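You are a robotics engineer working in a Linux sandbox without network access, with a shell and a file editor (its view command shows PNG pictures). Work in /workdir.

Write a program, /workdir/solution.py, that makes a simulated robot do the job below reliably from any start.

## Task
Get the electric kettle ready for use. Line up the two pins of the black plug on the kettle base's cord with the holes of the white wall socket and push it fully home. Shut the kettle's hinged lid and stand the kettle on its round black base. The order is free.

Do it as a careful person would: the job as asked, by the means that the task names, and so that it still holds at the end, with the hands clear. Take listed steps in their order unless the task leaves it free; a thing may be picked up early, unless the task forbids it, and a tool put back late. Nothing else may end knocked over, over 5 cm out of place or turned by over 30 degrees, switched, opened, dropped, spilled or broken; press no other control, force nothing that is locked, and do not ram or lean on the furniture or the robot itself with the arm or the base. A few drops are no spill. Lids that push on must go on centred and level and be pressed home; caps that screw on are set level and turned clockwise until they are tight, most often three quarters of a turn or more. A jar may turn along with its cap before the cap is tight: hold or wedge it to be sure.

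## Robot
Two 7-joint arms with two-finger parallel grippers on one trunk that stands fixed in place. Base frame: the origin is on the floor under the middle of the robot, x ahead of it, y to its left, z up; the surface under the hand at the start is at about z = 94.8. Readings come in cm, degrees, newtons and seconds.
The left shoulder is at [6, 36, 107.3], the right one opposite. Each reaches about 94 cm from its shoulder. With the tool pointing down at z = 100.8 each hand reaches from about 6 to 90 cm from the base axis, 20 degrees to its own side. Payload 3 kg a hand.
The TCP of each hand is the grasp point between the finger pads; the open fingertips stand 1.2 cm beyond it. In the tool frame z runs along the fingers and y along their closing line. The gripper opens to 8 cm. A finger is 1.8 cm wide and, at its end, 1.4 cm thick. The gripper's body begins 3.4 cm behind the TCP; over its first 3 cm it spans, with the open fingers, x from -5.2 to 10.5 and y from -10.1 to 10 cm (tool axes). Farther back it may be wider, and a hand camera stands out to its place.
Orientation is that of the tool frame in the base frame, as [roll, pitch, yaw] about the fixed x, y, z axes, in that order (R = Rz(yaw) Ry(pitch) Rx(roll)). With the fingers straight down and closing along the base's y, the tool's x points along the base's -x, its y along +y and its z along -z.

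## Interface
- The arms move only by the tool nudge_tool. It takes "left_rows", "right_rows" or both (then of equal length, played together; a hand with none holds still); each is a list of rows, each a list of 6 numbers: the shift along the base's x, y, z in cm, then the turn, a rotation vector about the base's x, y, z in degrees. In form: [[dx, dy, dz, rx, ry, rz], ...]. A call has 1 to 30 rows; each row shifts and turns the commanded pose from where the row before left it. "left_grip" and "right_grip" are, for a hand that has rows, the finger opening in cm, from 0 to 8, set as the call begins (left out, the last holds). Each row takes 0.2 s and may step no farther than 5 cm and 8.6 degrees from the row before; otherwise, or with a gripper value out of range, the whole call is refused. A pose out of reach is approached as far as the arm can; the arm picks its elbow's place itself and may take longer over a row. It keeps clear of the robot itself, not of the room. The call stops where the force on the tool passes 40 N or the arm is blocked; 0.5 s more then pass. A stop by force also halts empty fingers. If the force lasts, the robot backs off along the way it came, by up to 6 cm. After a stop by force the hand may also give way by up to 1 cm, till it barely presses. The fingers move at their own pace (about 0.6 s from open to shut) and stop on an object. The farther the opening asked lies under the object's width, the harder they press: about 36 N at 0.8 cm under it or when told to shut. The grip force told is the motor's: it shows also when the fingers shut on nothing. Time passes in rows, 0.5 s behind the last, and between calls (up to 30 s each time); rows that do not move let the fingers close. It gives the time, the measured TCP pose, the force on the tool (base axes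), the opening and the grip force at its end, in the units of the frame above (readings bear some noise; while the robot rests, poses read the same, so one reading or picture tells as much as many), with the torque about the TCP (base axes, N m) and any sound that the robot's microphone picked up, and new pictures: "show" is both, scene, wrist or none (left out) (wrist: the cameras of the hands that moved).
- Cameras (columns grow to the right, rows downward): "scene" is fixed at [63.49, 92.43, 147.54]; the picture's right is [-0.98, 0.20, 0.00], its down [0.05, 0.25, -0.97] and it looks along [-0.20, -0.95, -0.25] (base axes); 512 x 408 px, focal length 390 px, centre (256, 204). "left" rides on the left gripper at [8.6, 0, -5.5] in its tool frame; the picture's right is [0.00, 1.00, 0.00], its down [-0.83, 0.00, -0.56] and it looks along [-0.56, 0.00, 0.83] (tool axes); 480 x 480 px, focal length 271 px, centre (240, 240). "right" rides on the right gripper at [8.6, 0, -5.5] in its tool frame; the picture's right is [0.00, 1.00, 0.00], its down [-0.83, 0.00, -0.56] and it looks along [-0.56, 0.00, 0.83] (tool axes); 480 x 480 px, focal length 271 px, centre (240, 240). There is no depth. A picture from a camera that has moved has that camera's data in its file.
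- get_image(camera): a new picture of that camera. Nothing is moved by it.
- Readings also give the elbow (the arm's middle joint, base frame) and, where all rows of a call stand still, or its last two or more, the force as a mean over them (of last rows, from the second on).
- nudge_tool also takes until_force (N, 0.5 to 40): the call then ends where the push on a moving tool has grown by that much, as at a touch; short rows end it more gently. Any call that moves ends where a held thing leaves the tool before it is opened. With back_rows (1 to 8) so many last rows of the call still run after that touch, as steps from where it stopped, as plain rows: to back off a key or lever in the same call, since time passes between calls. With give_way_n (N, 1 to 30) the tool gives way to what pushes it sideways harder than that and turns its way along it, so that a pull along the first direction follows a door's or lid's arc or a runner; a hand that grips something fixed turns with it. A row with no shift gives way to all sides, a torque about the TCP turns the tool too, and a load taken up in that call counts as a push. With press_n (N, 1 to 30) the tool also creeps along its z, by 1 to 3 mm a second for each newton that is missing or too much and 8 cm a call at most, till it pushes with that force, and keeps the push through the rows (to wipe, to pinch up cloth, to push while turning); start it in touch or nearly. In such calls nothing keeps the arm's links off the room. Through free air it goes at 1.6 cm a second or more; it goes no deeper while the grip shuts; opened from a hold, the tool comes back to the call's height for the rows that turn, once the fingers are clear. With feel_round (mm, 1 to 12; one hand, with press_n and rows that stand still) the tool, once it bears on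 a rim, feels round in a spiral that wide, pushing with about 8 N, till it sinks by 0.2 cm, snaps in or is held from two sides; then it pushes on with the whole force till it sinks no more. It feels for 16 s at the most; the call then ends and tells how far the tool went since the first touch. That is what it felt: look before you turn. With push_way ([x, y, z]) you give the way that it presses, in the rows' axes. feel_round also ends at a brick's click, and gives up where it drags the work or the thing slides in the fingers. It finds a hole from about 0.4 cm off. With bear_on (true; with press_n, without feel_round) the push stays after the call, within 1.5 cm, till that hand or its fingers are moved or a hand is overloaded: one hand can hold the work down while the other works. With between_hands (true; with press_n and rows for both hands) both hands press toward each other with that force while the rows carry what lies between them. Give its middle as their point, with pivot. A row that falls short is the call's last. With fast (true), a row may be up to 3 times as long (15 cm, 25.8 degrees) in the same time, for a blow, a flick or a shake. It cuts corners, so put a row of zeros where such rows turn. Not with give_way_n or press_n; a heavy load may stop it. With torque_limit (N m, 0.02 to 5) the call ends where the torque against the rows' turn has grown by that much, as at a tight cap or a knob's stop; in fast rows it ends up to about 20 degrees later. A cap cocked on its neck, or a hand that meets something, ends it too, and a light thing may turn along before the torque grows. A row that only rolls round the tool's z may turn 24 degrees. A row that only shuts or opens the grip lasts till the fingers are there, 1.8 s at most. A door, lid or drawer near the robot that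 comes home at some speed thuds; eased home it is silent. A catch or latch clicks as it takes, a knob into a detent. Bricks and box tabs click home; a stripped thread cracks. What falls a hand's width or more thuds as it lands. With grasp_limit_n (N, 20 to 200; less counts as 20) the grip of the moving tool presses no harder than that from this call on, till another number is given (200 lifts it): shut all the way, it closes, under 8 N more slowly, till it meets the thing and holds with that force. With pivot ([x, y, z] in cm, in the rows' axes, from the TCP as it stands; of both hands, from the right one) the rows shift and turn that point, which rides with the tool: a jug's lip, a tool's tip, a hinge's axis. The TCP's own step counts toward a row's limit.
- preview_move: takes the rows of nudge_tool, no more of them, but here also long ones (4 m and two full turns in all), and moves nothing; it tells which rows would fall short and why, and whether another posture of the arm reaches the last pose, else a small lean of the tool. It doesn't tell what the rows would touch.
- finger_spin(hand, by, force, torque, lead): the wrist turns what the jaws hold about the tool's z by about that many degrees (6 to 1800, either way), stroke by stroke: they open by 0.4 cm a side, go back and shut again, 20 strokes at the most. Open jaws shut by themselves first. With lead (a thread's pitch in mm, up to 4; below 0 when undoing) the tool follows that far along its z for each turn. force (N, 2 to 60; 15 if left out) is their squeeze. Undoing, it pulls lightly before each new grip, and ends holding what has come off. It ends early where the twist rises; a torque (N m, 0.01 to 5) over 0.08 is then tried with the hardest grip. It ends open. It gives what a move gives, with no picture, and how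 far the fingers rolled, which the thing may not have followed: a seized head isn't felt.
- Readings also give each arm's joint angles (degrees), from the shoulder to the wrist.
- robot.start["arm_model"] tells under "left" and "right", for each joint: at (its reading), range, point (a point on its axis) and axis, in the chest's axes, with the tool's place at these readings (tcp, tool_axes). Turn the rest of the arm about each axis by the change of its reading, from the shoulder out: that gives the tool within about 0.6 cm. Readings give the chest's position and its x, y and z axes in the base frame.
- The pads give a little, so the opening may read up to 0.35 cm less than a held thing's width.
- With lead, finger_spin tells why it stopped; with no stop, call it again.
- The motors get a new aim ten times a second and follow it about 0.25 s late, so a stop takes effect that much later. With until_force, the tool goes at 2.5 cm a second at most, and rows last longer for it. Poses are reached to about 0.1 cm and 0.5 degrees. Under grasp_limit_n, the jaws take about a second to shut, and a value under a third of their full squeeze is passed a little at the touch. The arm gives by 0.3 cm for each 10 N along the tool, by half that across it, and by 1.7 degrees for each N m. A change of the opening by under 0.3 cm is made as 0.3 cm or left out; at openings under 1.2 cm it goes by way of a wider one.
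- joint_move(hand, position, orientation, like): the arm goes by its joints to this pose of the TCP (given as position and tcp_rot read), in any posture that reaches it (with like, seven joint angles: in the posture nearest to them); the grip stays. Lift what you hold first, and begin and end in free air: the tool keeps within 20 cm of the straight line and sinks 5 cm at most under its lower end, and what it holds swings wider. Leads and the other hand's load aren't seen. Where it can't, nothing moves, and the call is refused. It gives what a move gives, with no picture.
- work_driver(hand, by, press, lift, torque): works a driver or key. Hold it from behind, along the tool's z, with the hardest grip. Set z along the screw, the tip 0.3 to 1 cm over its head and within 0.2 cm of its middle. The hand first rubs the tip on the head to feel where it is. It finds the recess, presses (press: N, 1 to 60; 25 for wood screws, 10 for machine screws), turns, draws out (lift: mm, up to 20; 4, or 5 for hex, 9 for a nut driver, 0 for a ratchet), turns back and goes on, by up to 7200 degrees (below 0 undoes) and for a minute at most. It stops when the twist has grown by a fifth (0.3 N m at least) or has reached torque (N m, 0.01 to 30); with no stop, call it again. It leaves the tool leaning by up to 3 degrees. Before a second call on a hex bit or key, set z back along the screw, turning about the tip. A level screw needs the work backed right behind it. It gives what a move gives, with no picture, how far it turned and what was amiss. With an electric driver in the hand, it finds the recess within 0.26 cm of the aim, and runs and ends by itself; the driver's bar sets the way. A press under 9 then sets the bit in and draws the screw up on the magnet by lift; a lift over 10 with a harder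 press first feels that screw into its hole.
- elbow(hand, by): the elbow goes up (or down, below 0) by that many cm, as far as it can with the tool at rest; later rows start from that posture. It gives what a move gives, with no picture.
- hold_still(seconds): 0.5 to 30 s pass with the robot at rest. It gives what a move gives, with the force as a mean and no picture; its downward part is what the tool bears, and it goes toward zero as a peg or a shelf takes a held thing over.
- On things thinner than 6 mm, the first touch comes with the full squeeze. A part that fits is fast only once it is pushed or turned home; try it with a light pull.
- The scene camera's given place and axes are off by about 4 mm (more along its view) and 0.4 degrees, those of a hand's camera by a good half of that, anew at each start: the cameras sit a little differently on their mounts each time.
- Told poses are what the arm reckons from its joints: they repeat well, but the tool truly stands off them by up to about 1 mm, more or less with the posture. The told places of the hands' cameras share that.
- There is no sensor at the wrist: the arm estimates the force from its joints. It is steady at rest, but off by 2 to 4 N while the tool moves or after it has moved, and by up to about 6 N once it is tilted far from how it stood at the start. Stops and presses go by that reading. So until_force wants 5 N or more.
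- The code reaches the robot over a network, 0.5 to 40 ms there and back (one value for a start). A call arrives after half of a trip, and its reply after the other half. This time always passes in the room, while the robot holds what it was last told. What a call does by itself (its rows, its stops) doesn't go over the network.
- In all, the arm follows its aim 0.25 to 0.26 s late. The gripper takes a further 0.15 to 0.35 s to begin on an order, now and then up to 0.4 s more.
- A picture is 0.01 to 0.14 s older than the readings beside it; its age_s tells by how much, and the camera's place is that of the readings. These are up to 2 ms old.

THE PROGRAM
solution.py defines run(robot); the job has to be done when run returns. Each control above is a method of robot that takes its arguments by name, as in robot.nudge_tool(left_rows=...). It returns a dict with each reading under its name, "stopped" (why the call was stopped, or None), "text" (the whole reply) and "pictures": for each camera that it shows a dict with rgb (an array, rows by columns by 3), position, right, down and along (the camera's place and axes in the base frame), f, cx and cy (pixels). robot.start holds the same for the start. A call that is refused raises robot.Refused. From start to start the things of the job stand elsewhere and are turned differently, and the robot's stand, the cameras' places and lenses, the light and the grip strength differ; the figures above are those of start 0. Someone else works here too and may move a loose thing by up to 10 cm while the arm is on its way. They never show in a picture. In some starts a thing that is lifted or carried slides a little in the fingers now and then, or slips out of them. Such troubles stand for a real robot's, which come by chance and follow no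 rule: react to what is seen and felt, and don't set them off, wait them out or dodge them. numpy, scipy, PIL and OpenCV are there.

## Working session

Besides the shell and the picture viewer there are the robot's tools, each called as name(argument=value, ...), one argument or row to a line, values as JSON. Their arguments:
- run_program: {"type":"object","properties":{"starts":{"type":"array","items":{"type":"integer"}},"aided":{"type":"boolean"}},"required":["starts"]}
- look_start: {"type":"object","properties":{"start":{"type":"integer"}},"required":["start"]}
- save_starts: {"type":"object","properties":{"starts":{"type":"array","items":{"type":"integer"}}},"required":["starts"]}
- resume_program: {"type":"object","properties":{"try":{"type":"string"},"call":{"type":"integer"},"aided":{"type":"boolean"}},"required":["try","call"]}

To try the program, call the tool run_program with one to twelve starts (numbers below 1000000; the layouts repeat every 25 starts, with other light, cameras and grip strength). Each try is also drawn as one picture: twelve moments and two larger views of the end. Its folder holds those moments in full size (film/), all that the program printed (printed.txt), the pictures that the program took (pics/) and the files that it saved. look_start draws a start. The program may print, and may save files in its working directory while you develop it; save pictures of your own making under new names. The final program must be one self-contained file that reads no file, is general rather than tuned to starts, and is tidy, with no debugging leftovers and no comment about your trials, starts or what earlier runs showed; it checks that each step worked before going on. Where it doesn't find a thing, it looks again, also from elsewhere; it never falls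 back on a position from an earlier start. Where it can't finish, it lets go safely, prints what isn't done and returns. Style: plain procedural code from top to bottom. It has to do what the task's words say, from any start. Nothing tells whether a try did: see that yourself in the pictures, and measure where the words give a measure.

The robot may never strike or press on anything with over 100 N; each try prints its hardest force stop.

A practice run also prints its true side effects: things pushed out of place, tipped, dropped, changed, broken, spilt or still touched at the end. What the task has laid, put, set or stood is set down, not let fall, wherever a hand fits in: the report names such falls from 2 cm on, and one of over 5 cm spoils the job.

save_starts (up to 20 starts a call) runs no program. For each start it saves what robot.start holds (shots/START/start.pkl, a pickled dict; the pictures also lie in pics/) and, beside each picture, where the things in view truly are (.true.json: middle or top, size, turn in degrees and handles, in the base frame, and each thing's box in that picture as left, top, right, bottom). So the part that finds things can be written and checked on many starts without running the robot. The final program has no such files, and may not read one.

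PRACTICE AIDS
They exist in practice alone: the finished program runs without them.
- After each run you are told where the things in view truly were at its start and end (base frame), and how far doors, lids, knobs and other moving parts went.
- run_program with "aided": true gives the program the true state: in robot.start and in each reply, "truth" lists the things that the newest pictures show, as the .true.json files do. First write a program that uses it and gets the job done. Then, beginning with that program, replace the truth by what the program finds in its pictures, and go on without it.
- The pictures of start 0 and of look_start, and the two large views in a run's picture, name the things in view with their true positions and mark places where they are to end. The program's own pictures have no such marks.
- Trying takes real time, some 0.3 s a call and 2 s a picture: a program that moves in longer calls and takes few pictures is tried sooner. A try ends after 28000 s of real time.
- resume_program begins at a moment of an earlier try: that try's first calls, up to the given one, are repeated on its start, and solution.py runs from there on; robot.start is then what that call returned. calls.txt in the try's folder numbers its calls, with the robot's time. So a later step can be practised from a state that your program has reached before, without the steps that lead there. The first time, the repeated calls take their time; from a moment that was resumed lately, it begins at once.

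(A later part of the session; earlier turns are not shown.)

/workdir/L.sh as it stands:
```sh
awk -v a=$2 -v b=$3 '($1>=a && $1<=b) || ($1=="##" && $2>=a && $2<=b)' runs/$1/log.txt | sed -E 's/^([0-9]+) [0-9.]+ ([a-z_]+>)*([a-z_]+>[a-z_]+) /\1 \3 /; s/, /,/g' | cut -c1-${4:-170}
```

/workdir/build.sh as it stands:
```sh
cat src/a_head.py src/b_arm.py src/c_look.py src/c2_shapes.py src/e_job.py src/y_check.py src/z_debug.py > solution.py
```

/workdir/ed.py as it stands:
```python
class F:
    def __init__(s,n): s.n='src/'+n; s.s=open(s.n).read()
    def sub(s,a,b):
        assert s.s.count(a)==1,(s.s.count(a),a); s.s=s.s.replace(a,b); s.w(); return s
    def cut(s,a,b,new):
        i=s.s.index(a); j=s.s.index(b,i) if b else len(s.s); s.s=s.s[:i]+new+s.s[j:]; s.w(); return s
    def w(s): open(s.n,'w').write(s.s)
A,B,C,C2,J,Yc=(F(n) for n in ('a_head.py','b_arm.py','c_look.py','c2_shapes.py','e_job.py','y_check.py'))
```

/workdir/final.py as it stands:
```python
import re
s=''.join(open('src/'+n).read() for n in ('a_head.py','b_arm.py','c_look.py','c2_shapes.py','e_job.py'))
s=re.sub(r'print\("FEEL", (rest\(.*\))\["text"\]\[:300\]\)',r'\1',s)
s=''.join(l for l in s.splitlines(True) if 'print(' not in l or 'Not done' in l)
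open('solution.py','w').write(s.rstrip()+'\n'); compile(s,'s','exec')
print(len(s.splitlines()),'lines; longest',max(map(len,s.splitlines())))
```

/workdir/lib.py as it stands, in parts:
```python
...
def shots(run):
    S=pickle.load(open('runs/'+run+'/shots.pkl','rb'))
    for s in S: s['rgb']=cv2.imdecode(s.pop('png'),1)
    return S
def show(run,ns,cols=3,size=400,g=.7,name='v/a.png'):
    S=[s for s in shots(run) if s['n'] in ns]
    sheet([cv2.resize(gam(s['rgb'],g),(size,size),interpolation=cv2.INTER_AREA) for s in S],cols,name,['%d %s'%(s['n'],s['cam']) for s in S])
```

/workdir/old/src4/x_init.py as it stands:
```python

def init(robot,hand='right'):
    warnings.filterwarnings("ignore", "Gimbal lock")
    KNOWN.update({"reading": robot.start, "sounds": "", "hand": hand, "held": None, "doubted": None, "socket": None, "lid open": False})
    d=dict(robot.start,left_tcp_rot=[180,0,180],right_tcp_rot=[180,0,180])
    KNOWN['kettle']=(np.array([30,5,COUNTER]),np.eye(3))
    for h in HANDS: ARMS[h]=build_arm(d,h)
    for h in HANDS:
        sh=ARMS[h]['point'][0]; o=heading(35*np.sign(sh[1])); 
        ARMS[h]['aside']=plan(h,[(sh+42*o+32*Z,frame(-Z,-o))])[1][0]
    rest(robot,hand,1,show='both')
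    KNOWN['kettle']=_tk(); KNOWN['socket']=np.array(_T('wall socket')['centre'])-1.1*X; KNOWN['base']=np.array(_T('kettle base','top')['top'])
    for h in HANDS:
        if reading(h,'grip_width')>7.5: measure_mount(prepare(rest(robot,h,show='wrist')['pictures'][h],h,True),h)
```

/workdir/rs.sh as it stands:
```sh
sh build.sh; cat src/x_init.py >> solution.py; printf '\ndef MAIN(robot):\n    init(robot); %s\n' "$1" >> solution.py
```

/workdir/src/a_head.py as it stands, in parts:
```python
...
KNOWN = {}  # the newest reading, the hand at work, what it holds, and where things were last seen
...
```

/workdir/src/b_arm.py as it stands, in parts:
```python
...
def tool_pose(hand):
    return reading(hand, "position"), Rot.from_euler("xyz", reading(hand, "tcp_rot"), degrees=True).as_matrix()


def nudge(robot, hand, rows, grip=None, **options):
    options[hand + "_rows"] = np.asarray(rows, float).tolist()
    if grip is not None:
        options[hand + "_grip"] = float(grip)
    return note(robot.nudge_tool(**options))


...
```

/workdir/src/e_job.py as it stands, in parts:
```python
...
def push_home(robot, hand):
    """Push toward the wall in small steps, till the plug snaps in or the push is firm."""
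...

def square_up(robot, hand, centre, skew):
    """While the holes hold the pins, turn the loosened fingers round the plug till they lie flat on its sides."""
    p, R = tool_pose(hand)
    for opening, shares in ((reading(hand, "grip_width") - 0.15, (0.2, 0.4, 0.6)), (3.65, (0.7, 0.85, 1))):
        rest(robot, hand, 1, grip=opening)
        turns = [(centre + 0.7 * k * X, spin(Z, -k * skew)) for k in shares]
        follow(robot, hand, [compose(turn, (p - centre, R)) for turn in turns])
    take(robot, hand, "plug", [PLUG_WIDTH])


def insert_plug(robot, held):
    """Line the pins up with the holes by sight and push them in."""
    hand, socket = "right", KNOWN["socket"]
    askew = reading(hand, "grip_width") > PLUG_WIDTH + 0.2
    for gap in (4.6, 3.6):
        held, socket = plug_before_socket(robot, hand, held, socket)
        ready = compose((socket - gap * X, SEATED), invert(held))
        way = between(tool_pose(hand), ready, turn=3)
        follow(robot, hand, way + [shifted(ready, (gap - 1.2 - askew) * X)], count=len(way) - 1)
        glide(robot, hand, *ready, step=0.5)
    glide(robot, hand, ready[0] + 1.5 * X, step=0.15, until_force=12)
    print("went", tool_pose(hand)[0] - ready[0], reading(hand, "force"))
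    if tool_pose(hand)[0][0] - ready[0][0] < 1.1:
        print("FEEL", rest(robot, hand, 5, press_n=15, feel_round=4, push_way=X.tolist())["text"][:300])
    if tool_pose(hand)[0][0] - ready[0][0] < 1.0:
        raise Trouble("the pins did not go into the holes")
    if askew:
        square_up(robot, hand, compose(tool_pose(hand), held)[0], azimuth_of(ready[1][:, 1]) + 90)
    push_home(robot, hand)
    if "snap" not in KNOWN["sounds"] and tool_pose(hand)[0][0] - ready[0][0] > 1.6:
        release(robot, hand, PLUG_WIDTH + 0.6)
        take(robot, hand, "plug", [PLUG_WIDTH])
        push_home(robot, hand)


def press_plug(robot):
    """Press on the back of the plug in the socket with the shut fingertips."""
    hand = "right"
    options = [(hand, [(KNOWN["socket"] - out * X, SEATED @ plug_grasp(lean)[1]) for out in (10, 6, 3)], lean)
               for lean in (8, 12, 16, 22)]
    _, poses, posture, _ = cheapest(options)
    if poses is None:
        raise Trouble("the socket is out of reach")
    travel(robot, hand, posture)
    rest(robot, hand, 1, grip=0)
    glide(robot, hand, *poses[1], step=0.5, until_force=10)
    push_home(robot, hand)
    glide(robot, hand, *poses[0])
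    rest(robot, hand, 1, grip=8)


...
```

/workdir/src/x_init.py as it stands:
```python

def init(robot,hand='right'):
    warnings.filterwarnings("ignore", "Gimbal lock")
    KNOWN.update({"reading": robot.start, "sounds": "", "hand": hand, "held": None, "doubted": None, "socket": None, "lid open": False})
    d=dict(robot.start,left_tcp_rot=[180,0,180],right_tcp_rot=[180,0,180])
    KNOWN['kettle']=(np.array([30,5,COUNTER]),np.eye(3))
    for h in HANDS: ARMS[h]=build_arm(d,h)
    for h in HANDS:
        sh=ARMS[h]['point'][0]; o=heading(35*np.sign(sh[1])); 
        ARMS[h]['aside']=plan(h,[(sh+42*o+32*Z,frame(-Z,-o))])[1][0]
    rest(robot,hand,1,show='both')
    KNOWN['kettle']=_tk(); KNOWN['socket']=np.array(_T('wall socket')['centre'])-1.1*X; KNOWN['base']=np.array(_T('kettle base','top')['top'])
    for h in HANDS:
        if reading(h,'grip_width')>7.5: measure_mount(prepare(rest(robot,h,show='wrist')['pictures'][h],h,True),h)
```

```bash
cd /workdir && cat > /tmp/e.py <<'EOF'
from ed import *
J.sub('''def square_up(robot''','''def rock_plug(robot, hand, pitch):
    """Draw a jammed plug back a little and tip it about the mouths of the holes."""
    nudge(robot, hand, [[-0.1, 0, 0, 0, pitch / 4, 0]] * 4 + [[0] * 6] * 2,
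          pivot=(KNOWN["socket"] - tool_pose(hand)[0]).tolist())


def square_up(robot''')
EOF
PYTHONPATH=. python /tmp/e.py && sh rs.sh "rock_plug(robot,'right',-4); push_home(robot,'right')"
```

```text
(no output)
```

resume_program(
  try="027_start302",
  call=100,
  aided=true,
)

```text
start 302: the program ran to its end; ended at 187 s after 12 calls; force stops 0; side effects: kettle base plug is still touched; picture: runs/028_start302/film.png
truly, at the start (base frame, cm): kettle plug middle [77.5, -27.9, 96.9], turned 29.0 degrees; wall socket middle [100.2, -26.5, 103.6], turned -90.0 degrees; kettle lid middle [33.6, 11.0, 120.4], turned to 81.8 degrees (shut 0.0, open 82.0); kettle middle [34.9, 9.2, 104.6], turned 123.0 degrees; kettle base top [89.9, -13.6, 96.5], turned -169.0 degrees; kettle switch middle [41.6, 16.5, 97.0], turned to 0.0 degrees (shut 0.0, open 14.0)
truly, at the end (base frame, cm): kettle plug middle [98.8, -26.5, 103.6], turned -90.0 degrees; wall socket middle [100.2, -26.5, 103.6], turned -90.0 degrees; kettle lid middle [36.4, 6.9, 114.7], turned to -0.0 degrees (shut 0.0, open 82.0); kettle middle [34.9, 9.2, 104.6], turned 123.0 degrees; kettle base top [91.0, -12.5, 96.5], turned -150.0 degrees; kettle base cord middle [92.2, -24.8, 97.5]; teacup middle [107.0, -32.0, 113.1], turned -40.0 degrees; teacup middle [107.0, -19.5, 113.1], turned -50.0 degrees; kettle base middle [91.0, -12.5, 95.9], turned -150.0 degrees; kitchen scale middle [85.0, -40.0, 95.7], turned -90.0 degrees; tumbler middle [118.0, -25.0, 114.6], turned -90.0 degrees; teacup middle [107.0, -7.0, 113.1], turned -60.0 degrees; dish cloth middle [63.2, -32.2, 94.9], its own corners [[52.8, -21.3, 95.1], [52.2, -42.0, 94.9], [73.1, -42.7, 94.9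], [73.6, -22.0, 94.9]], 100% lying open; funnel middle [90.0, 8.0, 101.0], turned -90.0 degrees; light switch rocker middle [98.4, -52.0, 134.3], turned to 7.0 degrees (shut -7.0, open 7.0); breaded croquette middle [61.5, -8.0, 96.2]
truly, parts that move: kettle lid turns from 0 (shut) to 82 (open) degrees: 81.8 at the start, -0 to 81.8 on the way, -0 at the end; kettle switch turns from 0 (shut) to 14 (open) degrees: 0 at the start, 0 to 0 on the way, 0 at the end; kitchen scale tare button slides from 0 (shut) to 2 (open) mm: -0 at the start, -0 to -0 on the way, -0 at the end; light switch rocker turns from -7 (shut) to 7 (open) degrees: 7 at the start, 7 to 7 on the way, 7 at the end
```

```bash
cd /workdir && r=$(ls runs | tail -1); sh L.sh $r 0 40 230
```

```text
0 172.6  r [96.21,-26.45,103.89] [19,58,-21,60,20,11,-181] F [-18.4,2.4,-2.7] M [-0.13,-0.11,-0.1] w 3.55   plug[97.8,-26.5,103.8]/-90.0/84 ttle[34.9,9.2,104.6]/123.0/0
1 173.4 MAIN>init r [96.21,-26.45,103.88] [19,58,-21,60,20,11,-181] F [-14.5,2.6,-2.3] M [-0.13,-0.1,-0.16] w 3.55   plug[97.8,-26.5,103.8]/-90.0/84 ttle[34.9,9.2,104.6]/123.0/0
2 174.3 MAIN>init l [40.36,60.08,139.32] [-4,-17,-23,87,-7,109,7] F [-1.8,2.3,-0.4] M [-0.14,-0.25,0.17] w 8.0   plug[97.8,-26.5,103.8]/-90.0/85 ttle[34.9,9.2,104.6]/123.0/0
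3 176.1 MAIN>rock_plug r [96.19,-26.44,103.69] [19,58,-20,61,20,5,-182] F [-0.9,3.1,-1.4] M [-0.03,-0.25,-0.09] w 3.55   plug[97.7,-26.5,103.7]/-90.0/88 ttle[34.9,9.2,104.6]/123.0/0
4 177.4 MAIN>push_home r [96.23,-26.44,103.7] [19,58,-20,61,20,6,-181] F [-8.0,2.2,-1.8] M [-0.12,-0.26,-0.22] w 3.55   plug[97.8,-26.5,103.7]/-90.0/88 ttle[34.9,9.2,104.6]/123.0/0
5 178.8 MAIN>push_home r [96.44,-26.45,103.71] [19,59,-20,60,20,6,-181] F [-7.7,2.1,-1.1] M [0.04,-0.11,-0.26] w 3.55   plug[98.0,-26.5,103.7]/-90.0/88 ttle[34.9,9.2,104.6]/123.0/0
6 180.1 MAIN>push_home r [96.64,-26.45,103.68] [19,60,-20,59,20,6,-181] F [-11.3,1.8,-0.1] M [-0.07,-0.09,-0.09] w 3.55   plug[98.2,-26.5,103.7]/-90.0/88 ttle[34.9,9.2,104.6]/123.0/0
7 181.4 MAIN>push_home r [96.68,-26.45,103.68] [19,60,-20,58,20,7,-181] F [-20.5,1.7,-0.5] M [-0.07,-0.16,-0.16] w 3.55   plug[98.2,-26.5,103.7]/-90.0/88 ttle[34.9,9.2,104.6]/123.0/0
8 182.7 MAIN>push_home r [96.78,-26.45,103.68] [19,60,-21,58,20,7,-180] F [-27.1,-0.7,-2.3] M [-0.06,-0.32,0.0] w 3.55   plug[98.3,-26.5,103.6]/-90.0/88 ttle[34.9,9.2,104.6]/123.0/0
9 183.9 MAIN>push_home r [96.84,-26.46,103.66] [19,60,-21,57,20,7,-180] F [-30.0,0.3,-3.0] M [-0.08,-0.41,-0.03] w 3.55   plug[98.4,-26.5,103.6]/-90.0/88 ttle[34.9,9.2,104.6]/123.0/0
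10 185.0 MAIN>push_home r [96.88,-26.46,103.66] [19,61,-21,57,20,7,-180] F [-31.2,0.0,-2.5] M [0.0,-0.42,-0.06] w 3.55   plug[98.4,-26.5,103.6]/-90.0/88 ttle[34.9,9.2,104.6]/123.0/0
11 186.1 MAIN>push_home r [97.24,-26.47,103.66] [18,62,-21,55,19,8,-180] F [-20.7,2.5,-2.0] M [-0.09,-0.3,-0.34] w 3.55 snap  plug[98.8,-26.5,103.6]/-90.0/89 ttle[34.9,9.2,104.6]/123.0/0
## 11 pushed snap [-20.7   2.5  -2. ]
12 187.1 MAIN>push_home r [97.24,-26.47,103.65] [18,61,-21,56,19,8,-180] F [0.7,3.6,-1.7] M [-0.1,-0.25,-0.29] w 3.55   plug[98.8,-26.5,103.6]/-90.0/89 ttle[34.9,9.2,104.6]/123.0/0
```

```bash
cd /workdir && for d in runs/01[45]_* runs/02[2-4]_*; do echo -n "$(grep -B2 'went' $d/log.txt | head -1 | grep -o 'plug\[[^ ]* [^ ]* [^ ]*' | sed 's/.*\]\///') "; done; echo; sh L.sh 027_start320 66 117 150 | grep -v "follow>take_posture" | head -20;  sh L.sh 027_start320 92 99 150
```

```text
-90.0/91  -90.0/91 -91.0/91 -90.0/89 -91.0/91 -91.0/91 -90.0/95 -90.0/90  -90.0/91 -91.0/91 -91.0/91 -90.0/90 -91.0/92 -91.0/92 -89.0/91 -90.0/92 -91.0/91 -90.0/88 -90.0/89 -90.0/91 -90.0/91 -89.0/89 -89.0/91 -90.0/91 -89.0/90 -91.0/90 
66 travel>take_posture r [70.5,-32.61,104.36] [-11,20,17,97,-9,65,15] F [0.5,-0.2,1.6] M [0.11,0.01,0.09] w 8.0   
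67 travel>take_posture r [70.93,-31.2,101.59] [-9,23,18,96,-20,67,95] F [0.9,0.3,0.6] M [0.09,0.07,0.16] w 8.0   
68 check_plug>snap r [70.92,-31.21,101.6] [-9,23,18,96,-20,67,95] F [0.9,0.3,0.6] M [0.07,0.06,0.16] w 8.0   
69 grasp_plug>pick_plug r [70.92,-31.2,101.6] [-9,23,18,96,-20,67,95] F [0.9,0.4,0.7] M [0.07,0.06,0.16] w 4.4   
70 reach>glide r [71.73,-31.08,100.76] [-8,25,18,94,-21,67,95] F [1.4,0.1,-0.4] M [-0.03,0.12,0.09] w 4.4   
71 reach>glide r [71.8,-31.26,98.4] [-8,27,18,95,-21,65,95] F [1.3,0.2,0.1] M [-0.07,0.13,0.03] w 4.4   
72 pick_plug>take r [71.8,-31.27,98.45] [-8,27,18,95,-21,64,96] F [1.5,0.0,-0.5] M [-0.09,0.17,-0.02] w 3.66   
93 plug_before_socket>snap r [88.56,-31.74,103.56] [-30,48,41,80,-151,17,-56] F [0.2,1.4,-0.5] M [0.42,0.18,-0.33] w 3.64   
## 93 plug_before_socket 0.5896799427493329 0.999962329864502 [ 0.06 -0.19 -0.16]
94 insert_plug>glide r [88.96,-31.71,103.58] [-30,48,41,78,-152,17,-56] F [-0.2,1.3,-0.4] M [0.5,0.27,-0.33] w 3.64   
95 plug_before_socket>snap r [88.92,-31.69,103.59] [-29,48,41,78,-151,17,-57] F [-0.2,1.5,-0.7] M [0.5,0.27,-0.35] w 3.64   
## 95 plug_before_socket 0.5610930726324888 0.999959659576416 [ 0.09 -0.2  -0.18]
96 fetch_plug>glide r [86.97,-31.69,103.67] [-32,45,43,85,-154,19,-53] F [1.4,0.9,0.3] M [0.4,0.2,-0.27] w 3.62   
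## 116 TROUBLE plug_in the right arm cannot follow the way
117 set_down>glide r [71.68,-31.07,98.48] [-23,26,34,102,-33,56,84] F [0.6,0.0,0.2] M [-0.03,-0.06,0.02] w 3.59  stopped in row 16 (right hand): the f
92 follow>take_posture r [88.56,-31.75,103.65] [-30,47,41,80,-151,17,-56] F [0.0,1.3,-0.4] M [0.39,0.19,-0.34] w 3.64   
93 plug_before_socket>snap r [88.56,-31.74,103.56] [-30,48,41,80,-151,17,-56] F [0.2,1.4,-0.5] M [0.42,0.18,-0.33] w 3.64   
## 93 plug_before_socket 0.5896799427493329 0.999962329864502 [ 0.06 -0.19 -0.16]
94 insert_plug>glide r [88.96,-31.71,103.58] [-30,48,41,78,-152,17,-56] F [-0.2,1.3,-0.4] M [0.5,0.27,-0.33] w 3.64   
95 plug_before_socket>snap r [88.92,-31.69,103.59] [-29,48,41,78,-151,17,-57] F [-0.2,1.5,-0.7] M [0.5,0.27,-0.35] w 3.64   
## 95 plug_before_socket 0.5610930726324888 0.999959659576416 [ 0.09 -0.2  -0.18]
96 fetch_plug>glide r [86.97,-31.69,103.67] [-32,45,43,85,-154,19,-53] F [1.4,0.9,0.3] M [0.4,0.2,-0.27] w 3.62   
97 follow>take_posture r [87.0,-31.59,103.66] [-30,44,40,83,-147,16,-57] F [0.9,1.4,0.0] M [0.38,0.06,-0.41] w 3.62   
98 follow>take_posture r [86.98,-31.5,103.5] [-28,44,36,82,-140,13,-62] F [1.4,0.9,-0.1] M [0.38,0.02,-0.41] w 3.62   
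99 follow>take_posture r [86.95,-31.36,103.43] [-28,44,36,82,-130,12,-72] F [1.1,1.7,0.4] M [0.26,0.01,-0.34] w 3.62   
```

```bash
cd /workdir && cat > /tmp/e.py <<'EOF'
from ed import *
J.cut('''    if "snap" not in KNOWN["sounds"] and tool_pose(hand)[0][0] - ready[0][0] > 1.6:''','def press_plug','''    for pitch in (-4, 8, -4):
        if "snap" not in KNOWN["sounds"]:
            rock_plug(robot, hand, pitch)
            push_home(robot, hand)


''')
EOF
PYTHONPATH=. python /tmp/e.py && sh rs.sh "[(rock_plug(robot,'right',p), push_home(robot,'right')) for p in (-4,8,-4) if 'snap' not in KNOWN['sounds']]"
```

```text
(no output)
```

resume_program(
  try="025_start124",
  call=107,
  aided=true,
)

```text
start 124: the program ran to its end; ended at 208 s after 9 calls; force stops 0; side effects: kettle base plug is still touched; picture: runs/029_start124/film.png
truly, at the start (base frame, cm): kettle plug middle [68.3, -0.6, 96.9], turned -19.0 degrees; wall socket middle [95.2, -21.5, 103.6], turned -90.0 degrees; kettle lid middle [31.0, -2.4, 120.4], turned to 81.8 degrees (shut 0.0, open 82.0); kettle middle [32.1, -4.3, 104.6], turned 119.0 degrees; kettle base top [83.7, -4.8, 96.5], turned 94.0 degrees; dish cloth middle [58.2, -27.2, 94.9], its own corners [[47.8, -16.4, 95.1], [47.2, -37.0, 94.9], [68.1, -37.7, 94.9], [68.6, -17.0, 94.9]], 100% lying open
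truly, at the end (base frame, cm): kettle plug middle [93.8, -21.5, 103.6], turned -90.0 degrees; wall socket middle [95.2, -21.5, 103.6], turned -90.0 degrees; kettle lid middle [33.4, -6.7, 114.7], turned to -0.0 degrees (shut 0.0, open 82.0); kettle middle [32.1, -4.3, 104.6], turned 119.0 degrees; kettle base top [86.0, -10.2, 96.5], turned -136.0 degrees; kettle base cord middle [90.4, -21.4, 98.0]; teacup middle [102.0, -27.0, 113.1], turned -40.0 degrees; teacup middle [102.0, -14.5, 113.1], turned -50.0 degrees; kettle base middle [86.0, -10.2, 95.9], turned -136.0 degrees; kitchen scale middle [80.0, -35.0, 95.7], turned -90.0 degrees; teacup middle [102.0, -2.0, 113.1], turned -60.0 degrees; dish cloth middle [58.2, -27.2, 94.9], its own corners [[47.8, -16.4, 95.1], [47.2, -37.0, 94.9], [68.1, -37.7, 94.9], [68.6, -17.0, 94.9]], 100% lying open; funnel middle [85.0, 13.0, 101.0], turned -90.0 degrees; light switch rocker middle [93.3, -47.0, 134.3], turned to 7.0 degrees (shut -7.0, open 7.0); breaded croquette middle [56.3, -3.0, 96.2]; breaded croquette middle [57.3, 2.3, 96.2]
truly, parts that move: kettle lid turns from 0 (shut) to 82 (open) degrees: 81.8 at the start, -0 to 81.8 on the way, -0 at the end; kettle switch turns from 0 (shut) to 14 (open) degrees: 0 at the start, 0 to 0 on the way, 0 at the end; soap pump slides from 0 (shut) to 14 (open) mm: -0 at the start, -0 to -0 on the way, -0 at the end; light switch rocker turns from -7 (shut) to 7 (open) degrees: 7 at the start, 7 to 7 on the way, 7 at the end; kitchen scale tare button slides from 0 (shut) to 2 (open) mm: -0 at the start, -0 to -0 on the way, -0 at the end
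```

resume_program(
  try="025_start119",
  call=155,
  aided=true,
)

```text
start 119: the program ran to its end; ended at 288 s after 9 calls; force stops 0; side effects: kettle base plug is still touched; picture: runs/030_start119/film.png
truly, at the start (base frame, cm): kettle plug middle [78.0, -28.1, 96.8], turned 43.0 degrees; wall socket middle [100.2, -26.5, 103.6], turned -90.0 degrees; kettle lid middle [35.0, 12.3, 120.4], turned to 81.8 degrees (shut 0.0, open 82.0); kettle middle [36.0, 10.3, 104.6], turned 115.0 degrees; kettle base top [85.1, -10.6, 96.5], turned -94.0 degrees; kettle switch middle [43.7, 16.6, 97.0], turned to 0.0 degrees (shut 0.0, open 14.0)
truly, at the end (base frame, cm): kettle plug middle [98.8, -26.5, 103.6], turned -90.0 degrees; wall socket middle [100.2, -26.5, 103.6], turned -90.0 degrees; kettle lid middle [37.1, 7.8, 114.7], turned to -0.0 degrees (shut 0.0, open 82.0); kettle middle [36.0, 10.3, 104.6], turned 115.0 degrees; kettle base top [86.0, -9.3, 96.5], turned -78.0 degrees; kettle base cord middle [96.7, -22.2, 96.9]; teacup middle [107.0, -32.0, 113.1], turned -40.0 degrees; teacup middle [107.0, -19.5, 113.1], turned -50.0 degrees; kitchen scale middle [85.0, -40.0, 95.7], turned -90.0 degrees; kettle base middle [86.0, -9.3, 95.9], turned -78.0 degrees; teacup middle [107.0, -7.0, 113.1], turned -60.0 degrees; tumbler middle [118.0, -6.0, 114.6], turned -90.0 degrees; dish cloth middle [63.2, -32.2, 94.9], its own corners [[52.8, -21.4, 95.1], [52.2, -42.0, 94.9], [73.1, -42.7, 94.9], [73.6, -22.0, 94.9]], 100% lying open; funnel middle [90.0, 8.0, 101.0], turned -90.0 degrees; light switch rocker middle [98.3, -52.0, 134.3], turned to 7.0 degrees (shut -7.0, open 7.0); breaded croquette middle [61.5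, -8.0, 96.2]
truly, parts that move: kettle lid turns from 0 (shut) to 82 (open) degrees: 81.8 at the start, -0 to 81.8 on the way, -0 at the end; kettle switch turns from 0 (shut) to 14 (open) degrees: 0 at the start, 0 to 0 on the way, 0 at the end; kitchen scale tare button slides from 0 (shut) to 2 (open) mm: -0 at the start, -0 to -0 on the way, -0 at the end; light switch rocker turns from -7 (shut) to 7 (open) degrees: 7 at the start, 7 to 7 on the way, 7 at the end
```

```bash
cd /workdir && for r in $(ls runs | tail -2); do echo $r; sh L.sh $r 1 60 230 | sed -E 's/ \[[-0-9,]+\] F/ F/; s/M \[[^]]*\]//; s/ttle\[.*//'; done
```

```text
029_start124
1 197.7 MAIN>init r [91.86,-21.51,104.54] F [-18.5,-2.1,-1.5]  w 3.57   plug[93.1,-21.5,103.7]/-90.0/87 
2 198.7 MAIN>init l [40.33,60.1,139.34] F [-0.4,-1.2,0.8]  w 7.97   plug[93.1,-21.5,103.7]/-90.0/87 
3 200.5 MAIN>rock_plug r [91.86,-21.54,104.34] F [-0.8,0.3,0.3]  w 3.57   plug[93.2,-21.5,103.6]/-90.0/91 
4 201.8 MAIN>push_home r [91.88,-21.54,104.34] F [-8.0,-0.6,0.5]  w 3.57   plug[93.2,-21.5,103.6]/-90.0/90 
5 203.2 MAIN>push_home r [91.96,-21.54,104.35] F [-12.0,-0.8,-0.1]  w 3.57   plug[93.3,-21.5,103.6]/-90.0/90 
6 204.5 MAIN>push_home r [92.06,-21.5,104.38] F [-18.8,-2.3,-0.5]  w 3.57   plug[93.3,-21.5,103.6]/-90.0/90 
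7 205.8 MAIN>push_home r [92.13,-21.53,104.36] F [-23.4,-2.9,-0.6]  w 3.57   plug[93.4,-21.5,103.6]/-90.0/90 
8 207.2 MAIN>push_home r [92.53,-21.54,104.37] F [-17.3,-1.3,-0.1]  w 3.57 snap  plug[93.8,-21.5,103.6]/-90.0/90 
## 8 pushed snap [-17.3  -1.3  -0.1]
9 208.3 MAIN>push_home r [92.53,-21.54,104.36] F [-0.3,0.6,1.2]  w 3.57   plug[93.8,-21.5,103.6]/-90.0/90 
030_start119
1 277.6 MAIN>init r [96.68,-26.53,103.8] F [-17.7,-2.8,-2.3]  w 3.58   plug[98.2,-26.5,103.7]/-90.0/87 
2 278.6 MAIN>init l [40.39,59.98,139.32] F [0.2,1.0,1.4]  w 7.95   plug[98.2,-26.5,103.7]/-90.0/87 
3 280.4 MAIN>rock_plug r [96.65,-26.53,103.62] F [2.7,-1.6,-1.5]  w 3.58   plug[98.1,-26.5,103.6]/-89.0/91 
4 281.7 MAIN>push_home r [96.65,-26.52,103.63] F [-6.8,-2.4,-2.7]  w 3.58   plug[98.1,-26.5,103.6]/-89.0/91 
5 283.1 MAIN>push_home r [96.77,-26.54,103.63] F [-12.7,-1.6,-4.9]  w 3.58   plug[98.2,-26.5,103.6]/-89.0/91 
6 284.4 MAIN>push_home r [96.87,-26.53,103.62] F [-18.7,-2.5,-4.1]  w 3.58   plug[98.3,-26.5,103.6]/-90.0/91 
7 285.7 MAIN>push_home r [97.11,-26.54,103.62] F [-18.5,-3.2,-2.0]  w 3.58   plug[98.6,-26.5,103.6]/-90.0/91 
8 287.1 MAIN>push_home r [97.3,-26.54,103.64] F [-18.8,-2.2,-1.8]  w 3.58 snap  plug[98.8,-26.5,103.6]/-90.0/91 
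## 8 pushed snap [-18.8  -2.2  -1.8]
9 288.0 MAIN>push_home r [97.3,-26.54,103.64] F [-0.5,-1.5,-1.0]  w 3.58   plug[98.8,-26.5,103.6]/-90.0/91 
```

```bash
cd /workdir && sh L.sh 027_start313 134 143 200; sh L.sh 027_start313 144 190 200 | grep -E "take |kettle_grasp" | head -3; python - <<'EOF'
import lib
n=[s['n'] for s in lib.shots('027_start313') if 'kettle_grasp' in s['stack']][:3]
lib.show('027_start313',n,3,360)
EOF
```

```text
134 take_kettle>come_to_kettle r [40.41,6.6,119.49] [34,10,3,91,37,104,-122] F [1.0,-2.4,1.2] M [0.27,-0.43,-0.08] w 6.0   
135 reach>glide r [35.03,8.57,111.94] [37,6,6,108,39,90,-125] F [2.1,-0.6,2.6] M [0.35,-0.31,-0.15] w 6.0   
136 take_kettle>take r [34.98,8.58,111.95] [37,6,6,108,39,90,-125] F [1.5,-1.1,4.7] M [0.38,-0.32,-0.21] w 2.38   
137 carry_kettle>glide r [35.12,8.58,114.31] [36,6,6,105,39,93,-123] F [-0.8,-0.7,-4.3] M [0.36,-0.5,-0.33] w 2.26   
138 kettle_grasp>snap r [35.12,8.58,114.31] [36,6,6,105,39,93,-123] F [-0.2,-0.8,-5.3] M [0.32,-0.48,-0.29] w 2.26   
## 138 kettle_grasp 0.47024299962955624 [ 8.05  0.06 17.05] 5.592779974864828
139 kettle_grasp>snap r [35.12,8.58,114.31] [36,6,6,105,39,93,-123] F [-0.1,-1.0,-5.5] M [0.31,-0.47,-0.27] w 2.26   
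## 139 kettle_grasp 0.4561093143110285 [ 8.05  0.05 17.05] 5.778401800476661
## 139 TROUBLE stand_kettle the kettle is slipping
140 set_down>glide r [35.14,8.59,114.39] [36,6,6,105,39,93,-123] F [0.6,0.3,-6.2] M [0.09,-0.36,-0.13] w 2.26  stopped in row 4 (right hand): the force on the tool changed by as much as was asked; the
141 back_off>release r [35.06,8.63,114.31] [36,6,6,105,39,93,-123] F [1.2,-0.3,-0.2] M [0.2,-0.25,-0.22] w 4.76   
142 back_off>glide r [39.75,6.78,121.36] [33,9,5,90,38,105,-120] F [0.6,-0.7,-0.4] M [0.35,-0.38,-0.21] w 4.76   
143 travel>take_posture r [57.64,-14.42,134.43] [31,0,-1,81,-20,93,-84] F [0.5,-0.7,-1.0] M [0.14,0.12,0.02] w 4.76   
170 take_kettle>take r [35.78,8.37,111.85] [35,7,8,106,38,91,-125] F [4.3,-0.7,2.8] M [0.2,-0.19,-0.1] w 2.38   
172 kettle_grasp>snap r [35.68,8.47,114.17] [35,7,8,104,38,94,-123] F [1.4,-1.8,-9.3] M [0.23,-0.75,-0.2] w 2.38   
175 kettle_grasp>snap r [36.29,2.95,114.18] [24,-2,12,114,40,92,-125] F [-0.6,0.9,-7.9] M [-0.26,-0.85,-0.14] w 2.38   
```

View /workdir/v/a.png

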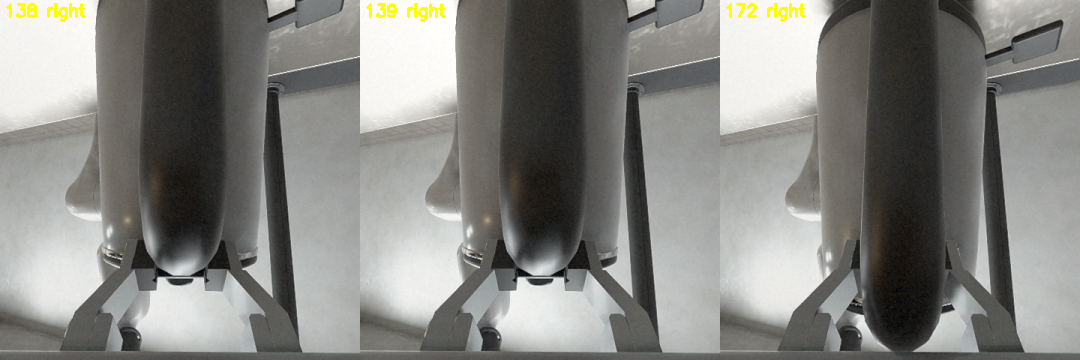

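```bash
cd /workdir && python final.py && python -c "import solution" && sed -n '/^def push_home/,/^# -* the kettle/p' solution.py && sed -n '/^# -* the job/,$p' solution.py && grep -n "print\|open(\|pickle\|truth" solution.py; cp solution.py old/final_a.py
```

```text
1281 lines; longest 119
def push_home(robot, hand):
    """Push toward the wall in small steps, till the plug snaps in or the push is firm."""
    for _ in range(25):
        push = -reading(hand, "force")[0]
        if "snap" in KNOWN["sounds"] or push > 34:
            break
        nudge(robot, hand, [[0.12, 0, 0, 0, 0, 0]] * (2 if push < 24 else 1) + [[0] * 6] * 2)
    nudge(robot, hand, [[-0.25, 0, 0, 0, 0, 0]] * 2)


def rock_plug(robot, hand, pitch):
    """Draw a jammed plug back a little and tip it about the mouths of the holes."""
    nudge(robot, hand, [[-0.1, 0, 0, 0, pitch / 4, 0]] * 4 + [[0] * 6] * 2,
          pivot=(KNOWN["socket"] - tool_pose(hand)[0]).tolist())


def square_up(robot, hand, centre, skew):
    """While the holes hold the pins, turn the loosened fingers round the plug till they lie flat on its sides."""
    p, R = tool_pose(hand)
    for opening, shares in ((reading(hand, "grip_width") - 0.15, (0.2, 0.4, 0.6)), (3.65, (0.7, 0.85, 1))):
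        rest(robot, hand, 1, grip=opening)
        turns = [(centre + 0.7 * k * X, spin(Z, -k * skew)) for k in shares]
        follow(robot, hand, [compose(turn, (p - centre, R)) for turn in turns])
    take(robot, hand, "plug", [PLUG_WIDTH])


def insert_plug(robot, held):
    """Line the pins up with the holes by sight and push them in."""
    hand, socket = "right", KNOWN["socket"]
    askew = reading(hand, "grip_width") > PLUG_WIDTH + 0.2
    for gap in (4.6, 3.6):
        held, socket = plug_before_socket(robot, hand, held, socket)
        ready = compose((socket - gap * X, SEATED), invert(held))
        way = between(tool_pose(hand), ready, turn=3)
        follow(robot, hand, way + [shifted(ready, (gap - 1.2 - askew) * X)], count=len(way) - 1)
        glide(robot, hand, *ready, step=0.5)
    glide(robot, hand, ready[0] + 1.5 * X, step=0.15, until_force=12)
    if tool_pose(hand)[0][0] - ready[0][0] < 1.1:
        rest(robot, hand, 5, press_n=15, feel_round=4, push_way=X.tolist())
    if tool_pose(hand)[0][0] - ready[0][0] < 1.0:
        raise Trouble("the pins did not go into the holes")
    if askew:
        square_up(robot, hand, compose(tool_pose(hand), held)[0], azimuth_of(ready[1][:, 1]) + 90)
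    push_home(robot, hand)
    for pitch in (-4, 8, -4):
        if "snap" not in KNOWN["sounds"]:
            rock_plug(robot, hand, pitch)
            push_home(robot, hand)


def press_plug(robot):
    """Press on the back of the plug in the socket with the shut fingertips."""
    hand = "right"
    options = [(hand, [(KNOWN["socket"] - out * X, SEATED @ plug_grasp(lean)[1]) for out in (10, 6, 3)], lean)
               for lean in (8, 12, 16, 22)]
    _, poses, posture, _ = cheapest(options)
    if poses is None:
        raise Trouble("the socket is out of reach")
    travel(robot, hand, posture)
    rest(robot, hand, 1, grip=0)
    glide(robot, hand, *poses[1], step=0.5, until_force=10)
    push_home(robot, hand)
    glide(robot, hand, *poses[0])
    rest(robot, hand, 1, grip=8)


def fetch_plug(robot):
    """Take the plug from the counter to the socket; if it does not go in, take it back."""
    hand = "right"
    poses = grasp_plug(robot)
    follow(robot, hand, poses[:-1])
    try:
        insert_plug(robot, compose(invert(poses[-2]), (KNOWN["socket"] - 5 * X, SEATED)))
    except Trouble:
        if KNOWN["held"]:
            glide(robot, hand, tool_pose(hand)[0] - 2 * X, step=0.5)
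            follow(robot, hand, between(tool_pose(hand), poses[-3], turn=3) + poses[-4:0:-1])
        raise
    release(robot, hand, 8)
    glide(robot, hand, tool_pose(hand)[0] - 6 * X + Z)


def plug_in(robot):
    KNOWN["sounds"] = ""
    if KNOWN["socket"] is None:
        survey(robot)
        fetch_plug(robot)
    elif plug_gap(robot) > 2:
        fetch_plug(robot)
    if "snap" not in KNOWN["sounds"] and plug_gap(robot) < 2:
        press_plug(robot)
    if plug_gap(robot) > (0.8 if "snap" in KNOWN["sounds"] else 0.4):
        raise Trouble("the plug is not home")


# ---------------------------------------------------------------- the kettle
# ---------------------------------------------------------------- the job

def keep_lid_shut(robot):
    if KNOWN["lid open"]:
        shut_lid(robot)


def stand_back(robot):
    """Take the hand well clear, on the side away from the kettle, and see that the plug is still in."""
    if KNOWN["socket"] is None:
        raise Trouble("the socket has not been found")
    side = np.sign(KNOWN["base"][1] - KNOWN["socket"][1])
    directions = [(180 + side * off, up) for off, up in ((35, 35), (20, 30), (10, 45), (25, 50), (5, 55))]
    if plug_gap(robot, 42, directions) > 1:
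        raise Trouble("the plug is not to be seen in the socket")


def attempt(robot, step, tries):
    """Do a step, starting over after any trouble; gives the last trouble if it never worked."""
    for _ in range(tries):
        try:
            step(robot)
            return None
        except (Trouble, robot.Refused) as trouble:
            reason = str(trouble)
        with contextlib.suppress(robot.Refused):
            back_off(robot)
    return reason


def run(robot):
    warnings.filterwarnings("ignore", "Gimbal lock")
    KNOWN.update({"reading": robot.start, "sounds": "", "hand": HANDS[0], "held": None, "doubted": None,
                  "socket": None, "base": None, "lid open": True})
    MOUNTS.clear()
    for hand in HANDS:
        ARMS[hand] = build_arm(robot.start, hand)
        measure_mount(prepare(robot.start["pictures"][hand], hand, True), hand)
    spot_kettle([prepare(picture, camera) for camera, picture in robot.start["pictures"].items()])
    for step, aim in ((put_hands_aside, "making room"),
                      (shut_lid, "shutting the lid"),
                      (plug_in, "plugging in"),
                      (stand_kettle, "standing the kettle on its base"),
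                      (keep_lid_shut, "keeping the lid shut"),
                      (stand_back, "keeping the plug in")):
        reason = attempt(robot, step, 5)
        if reason:
            print("Not done: %s (%s)." % (aim, reason))
1281:            print("Not done: %s (%s)." % (aim, reason))
```

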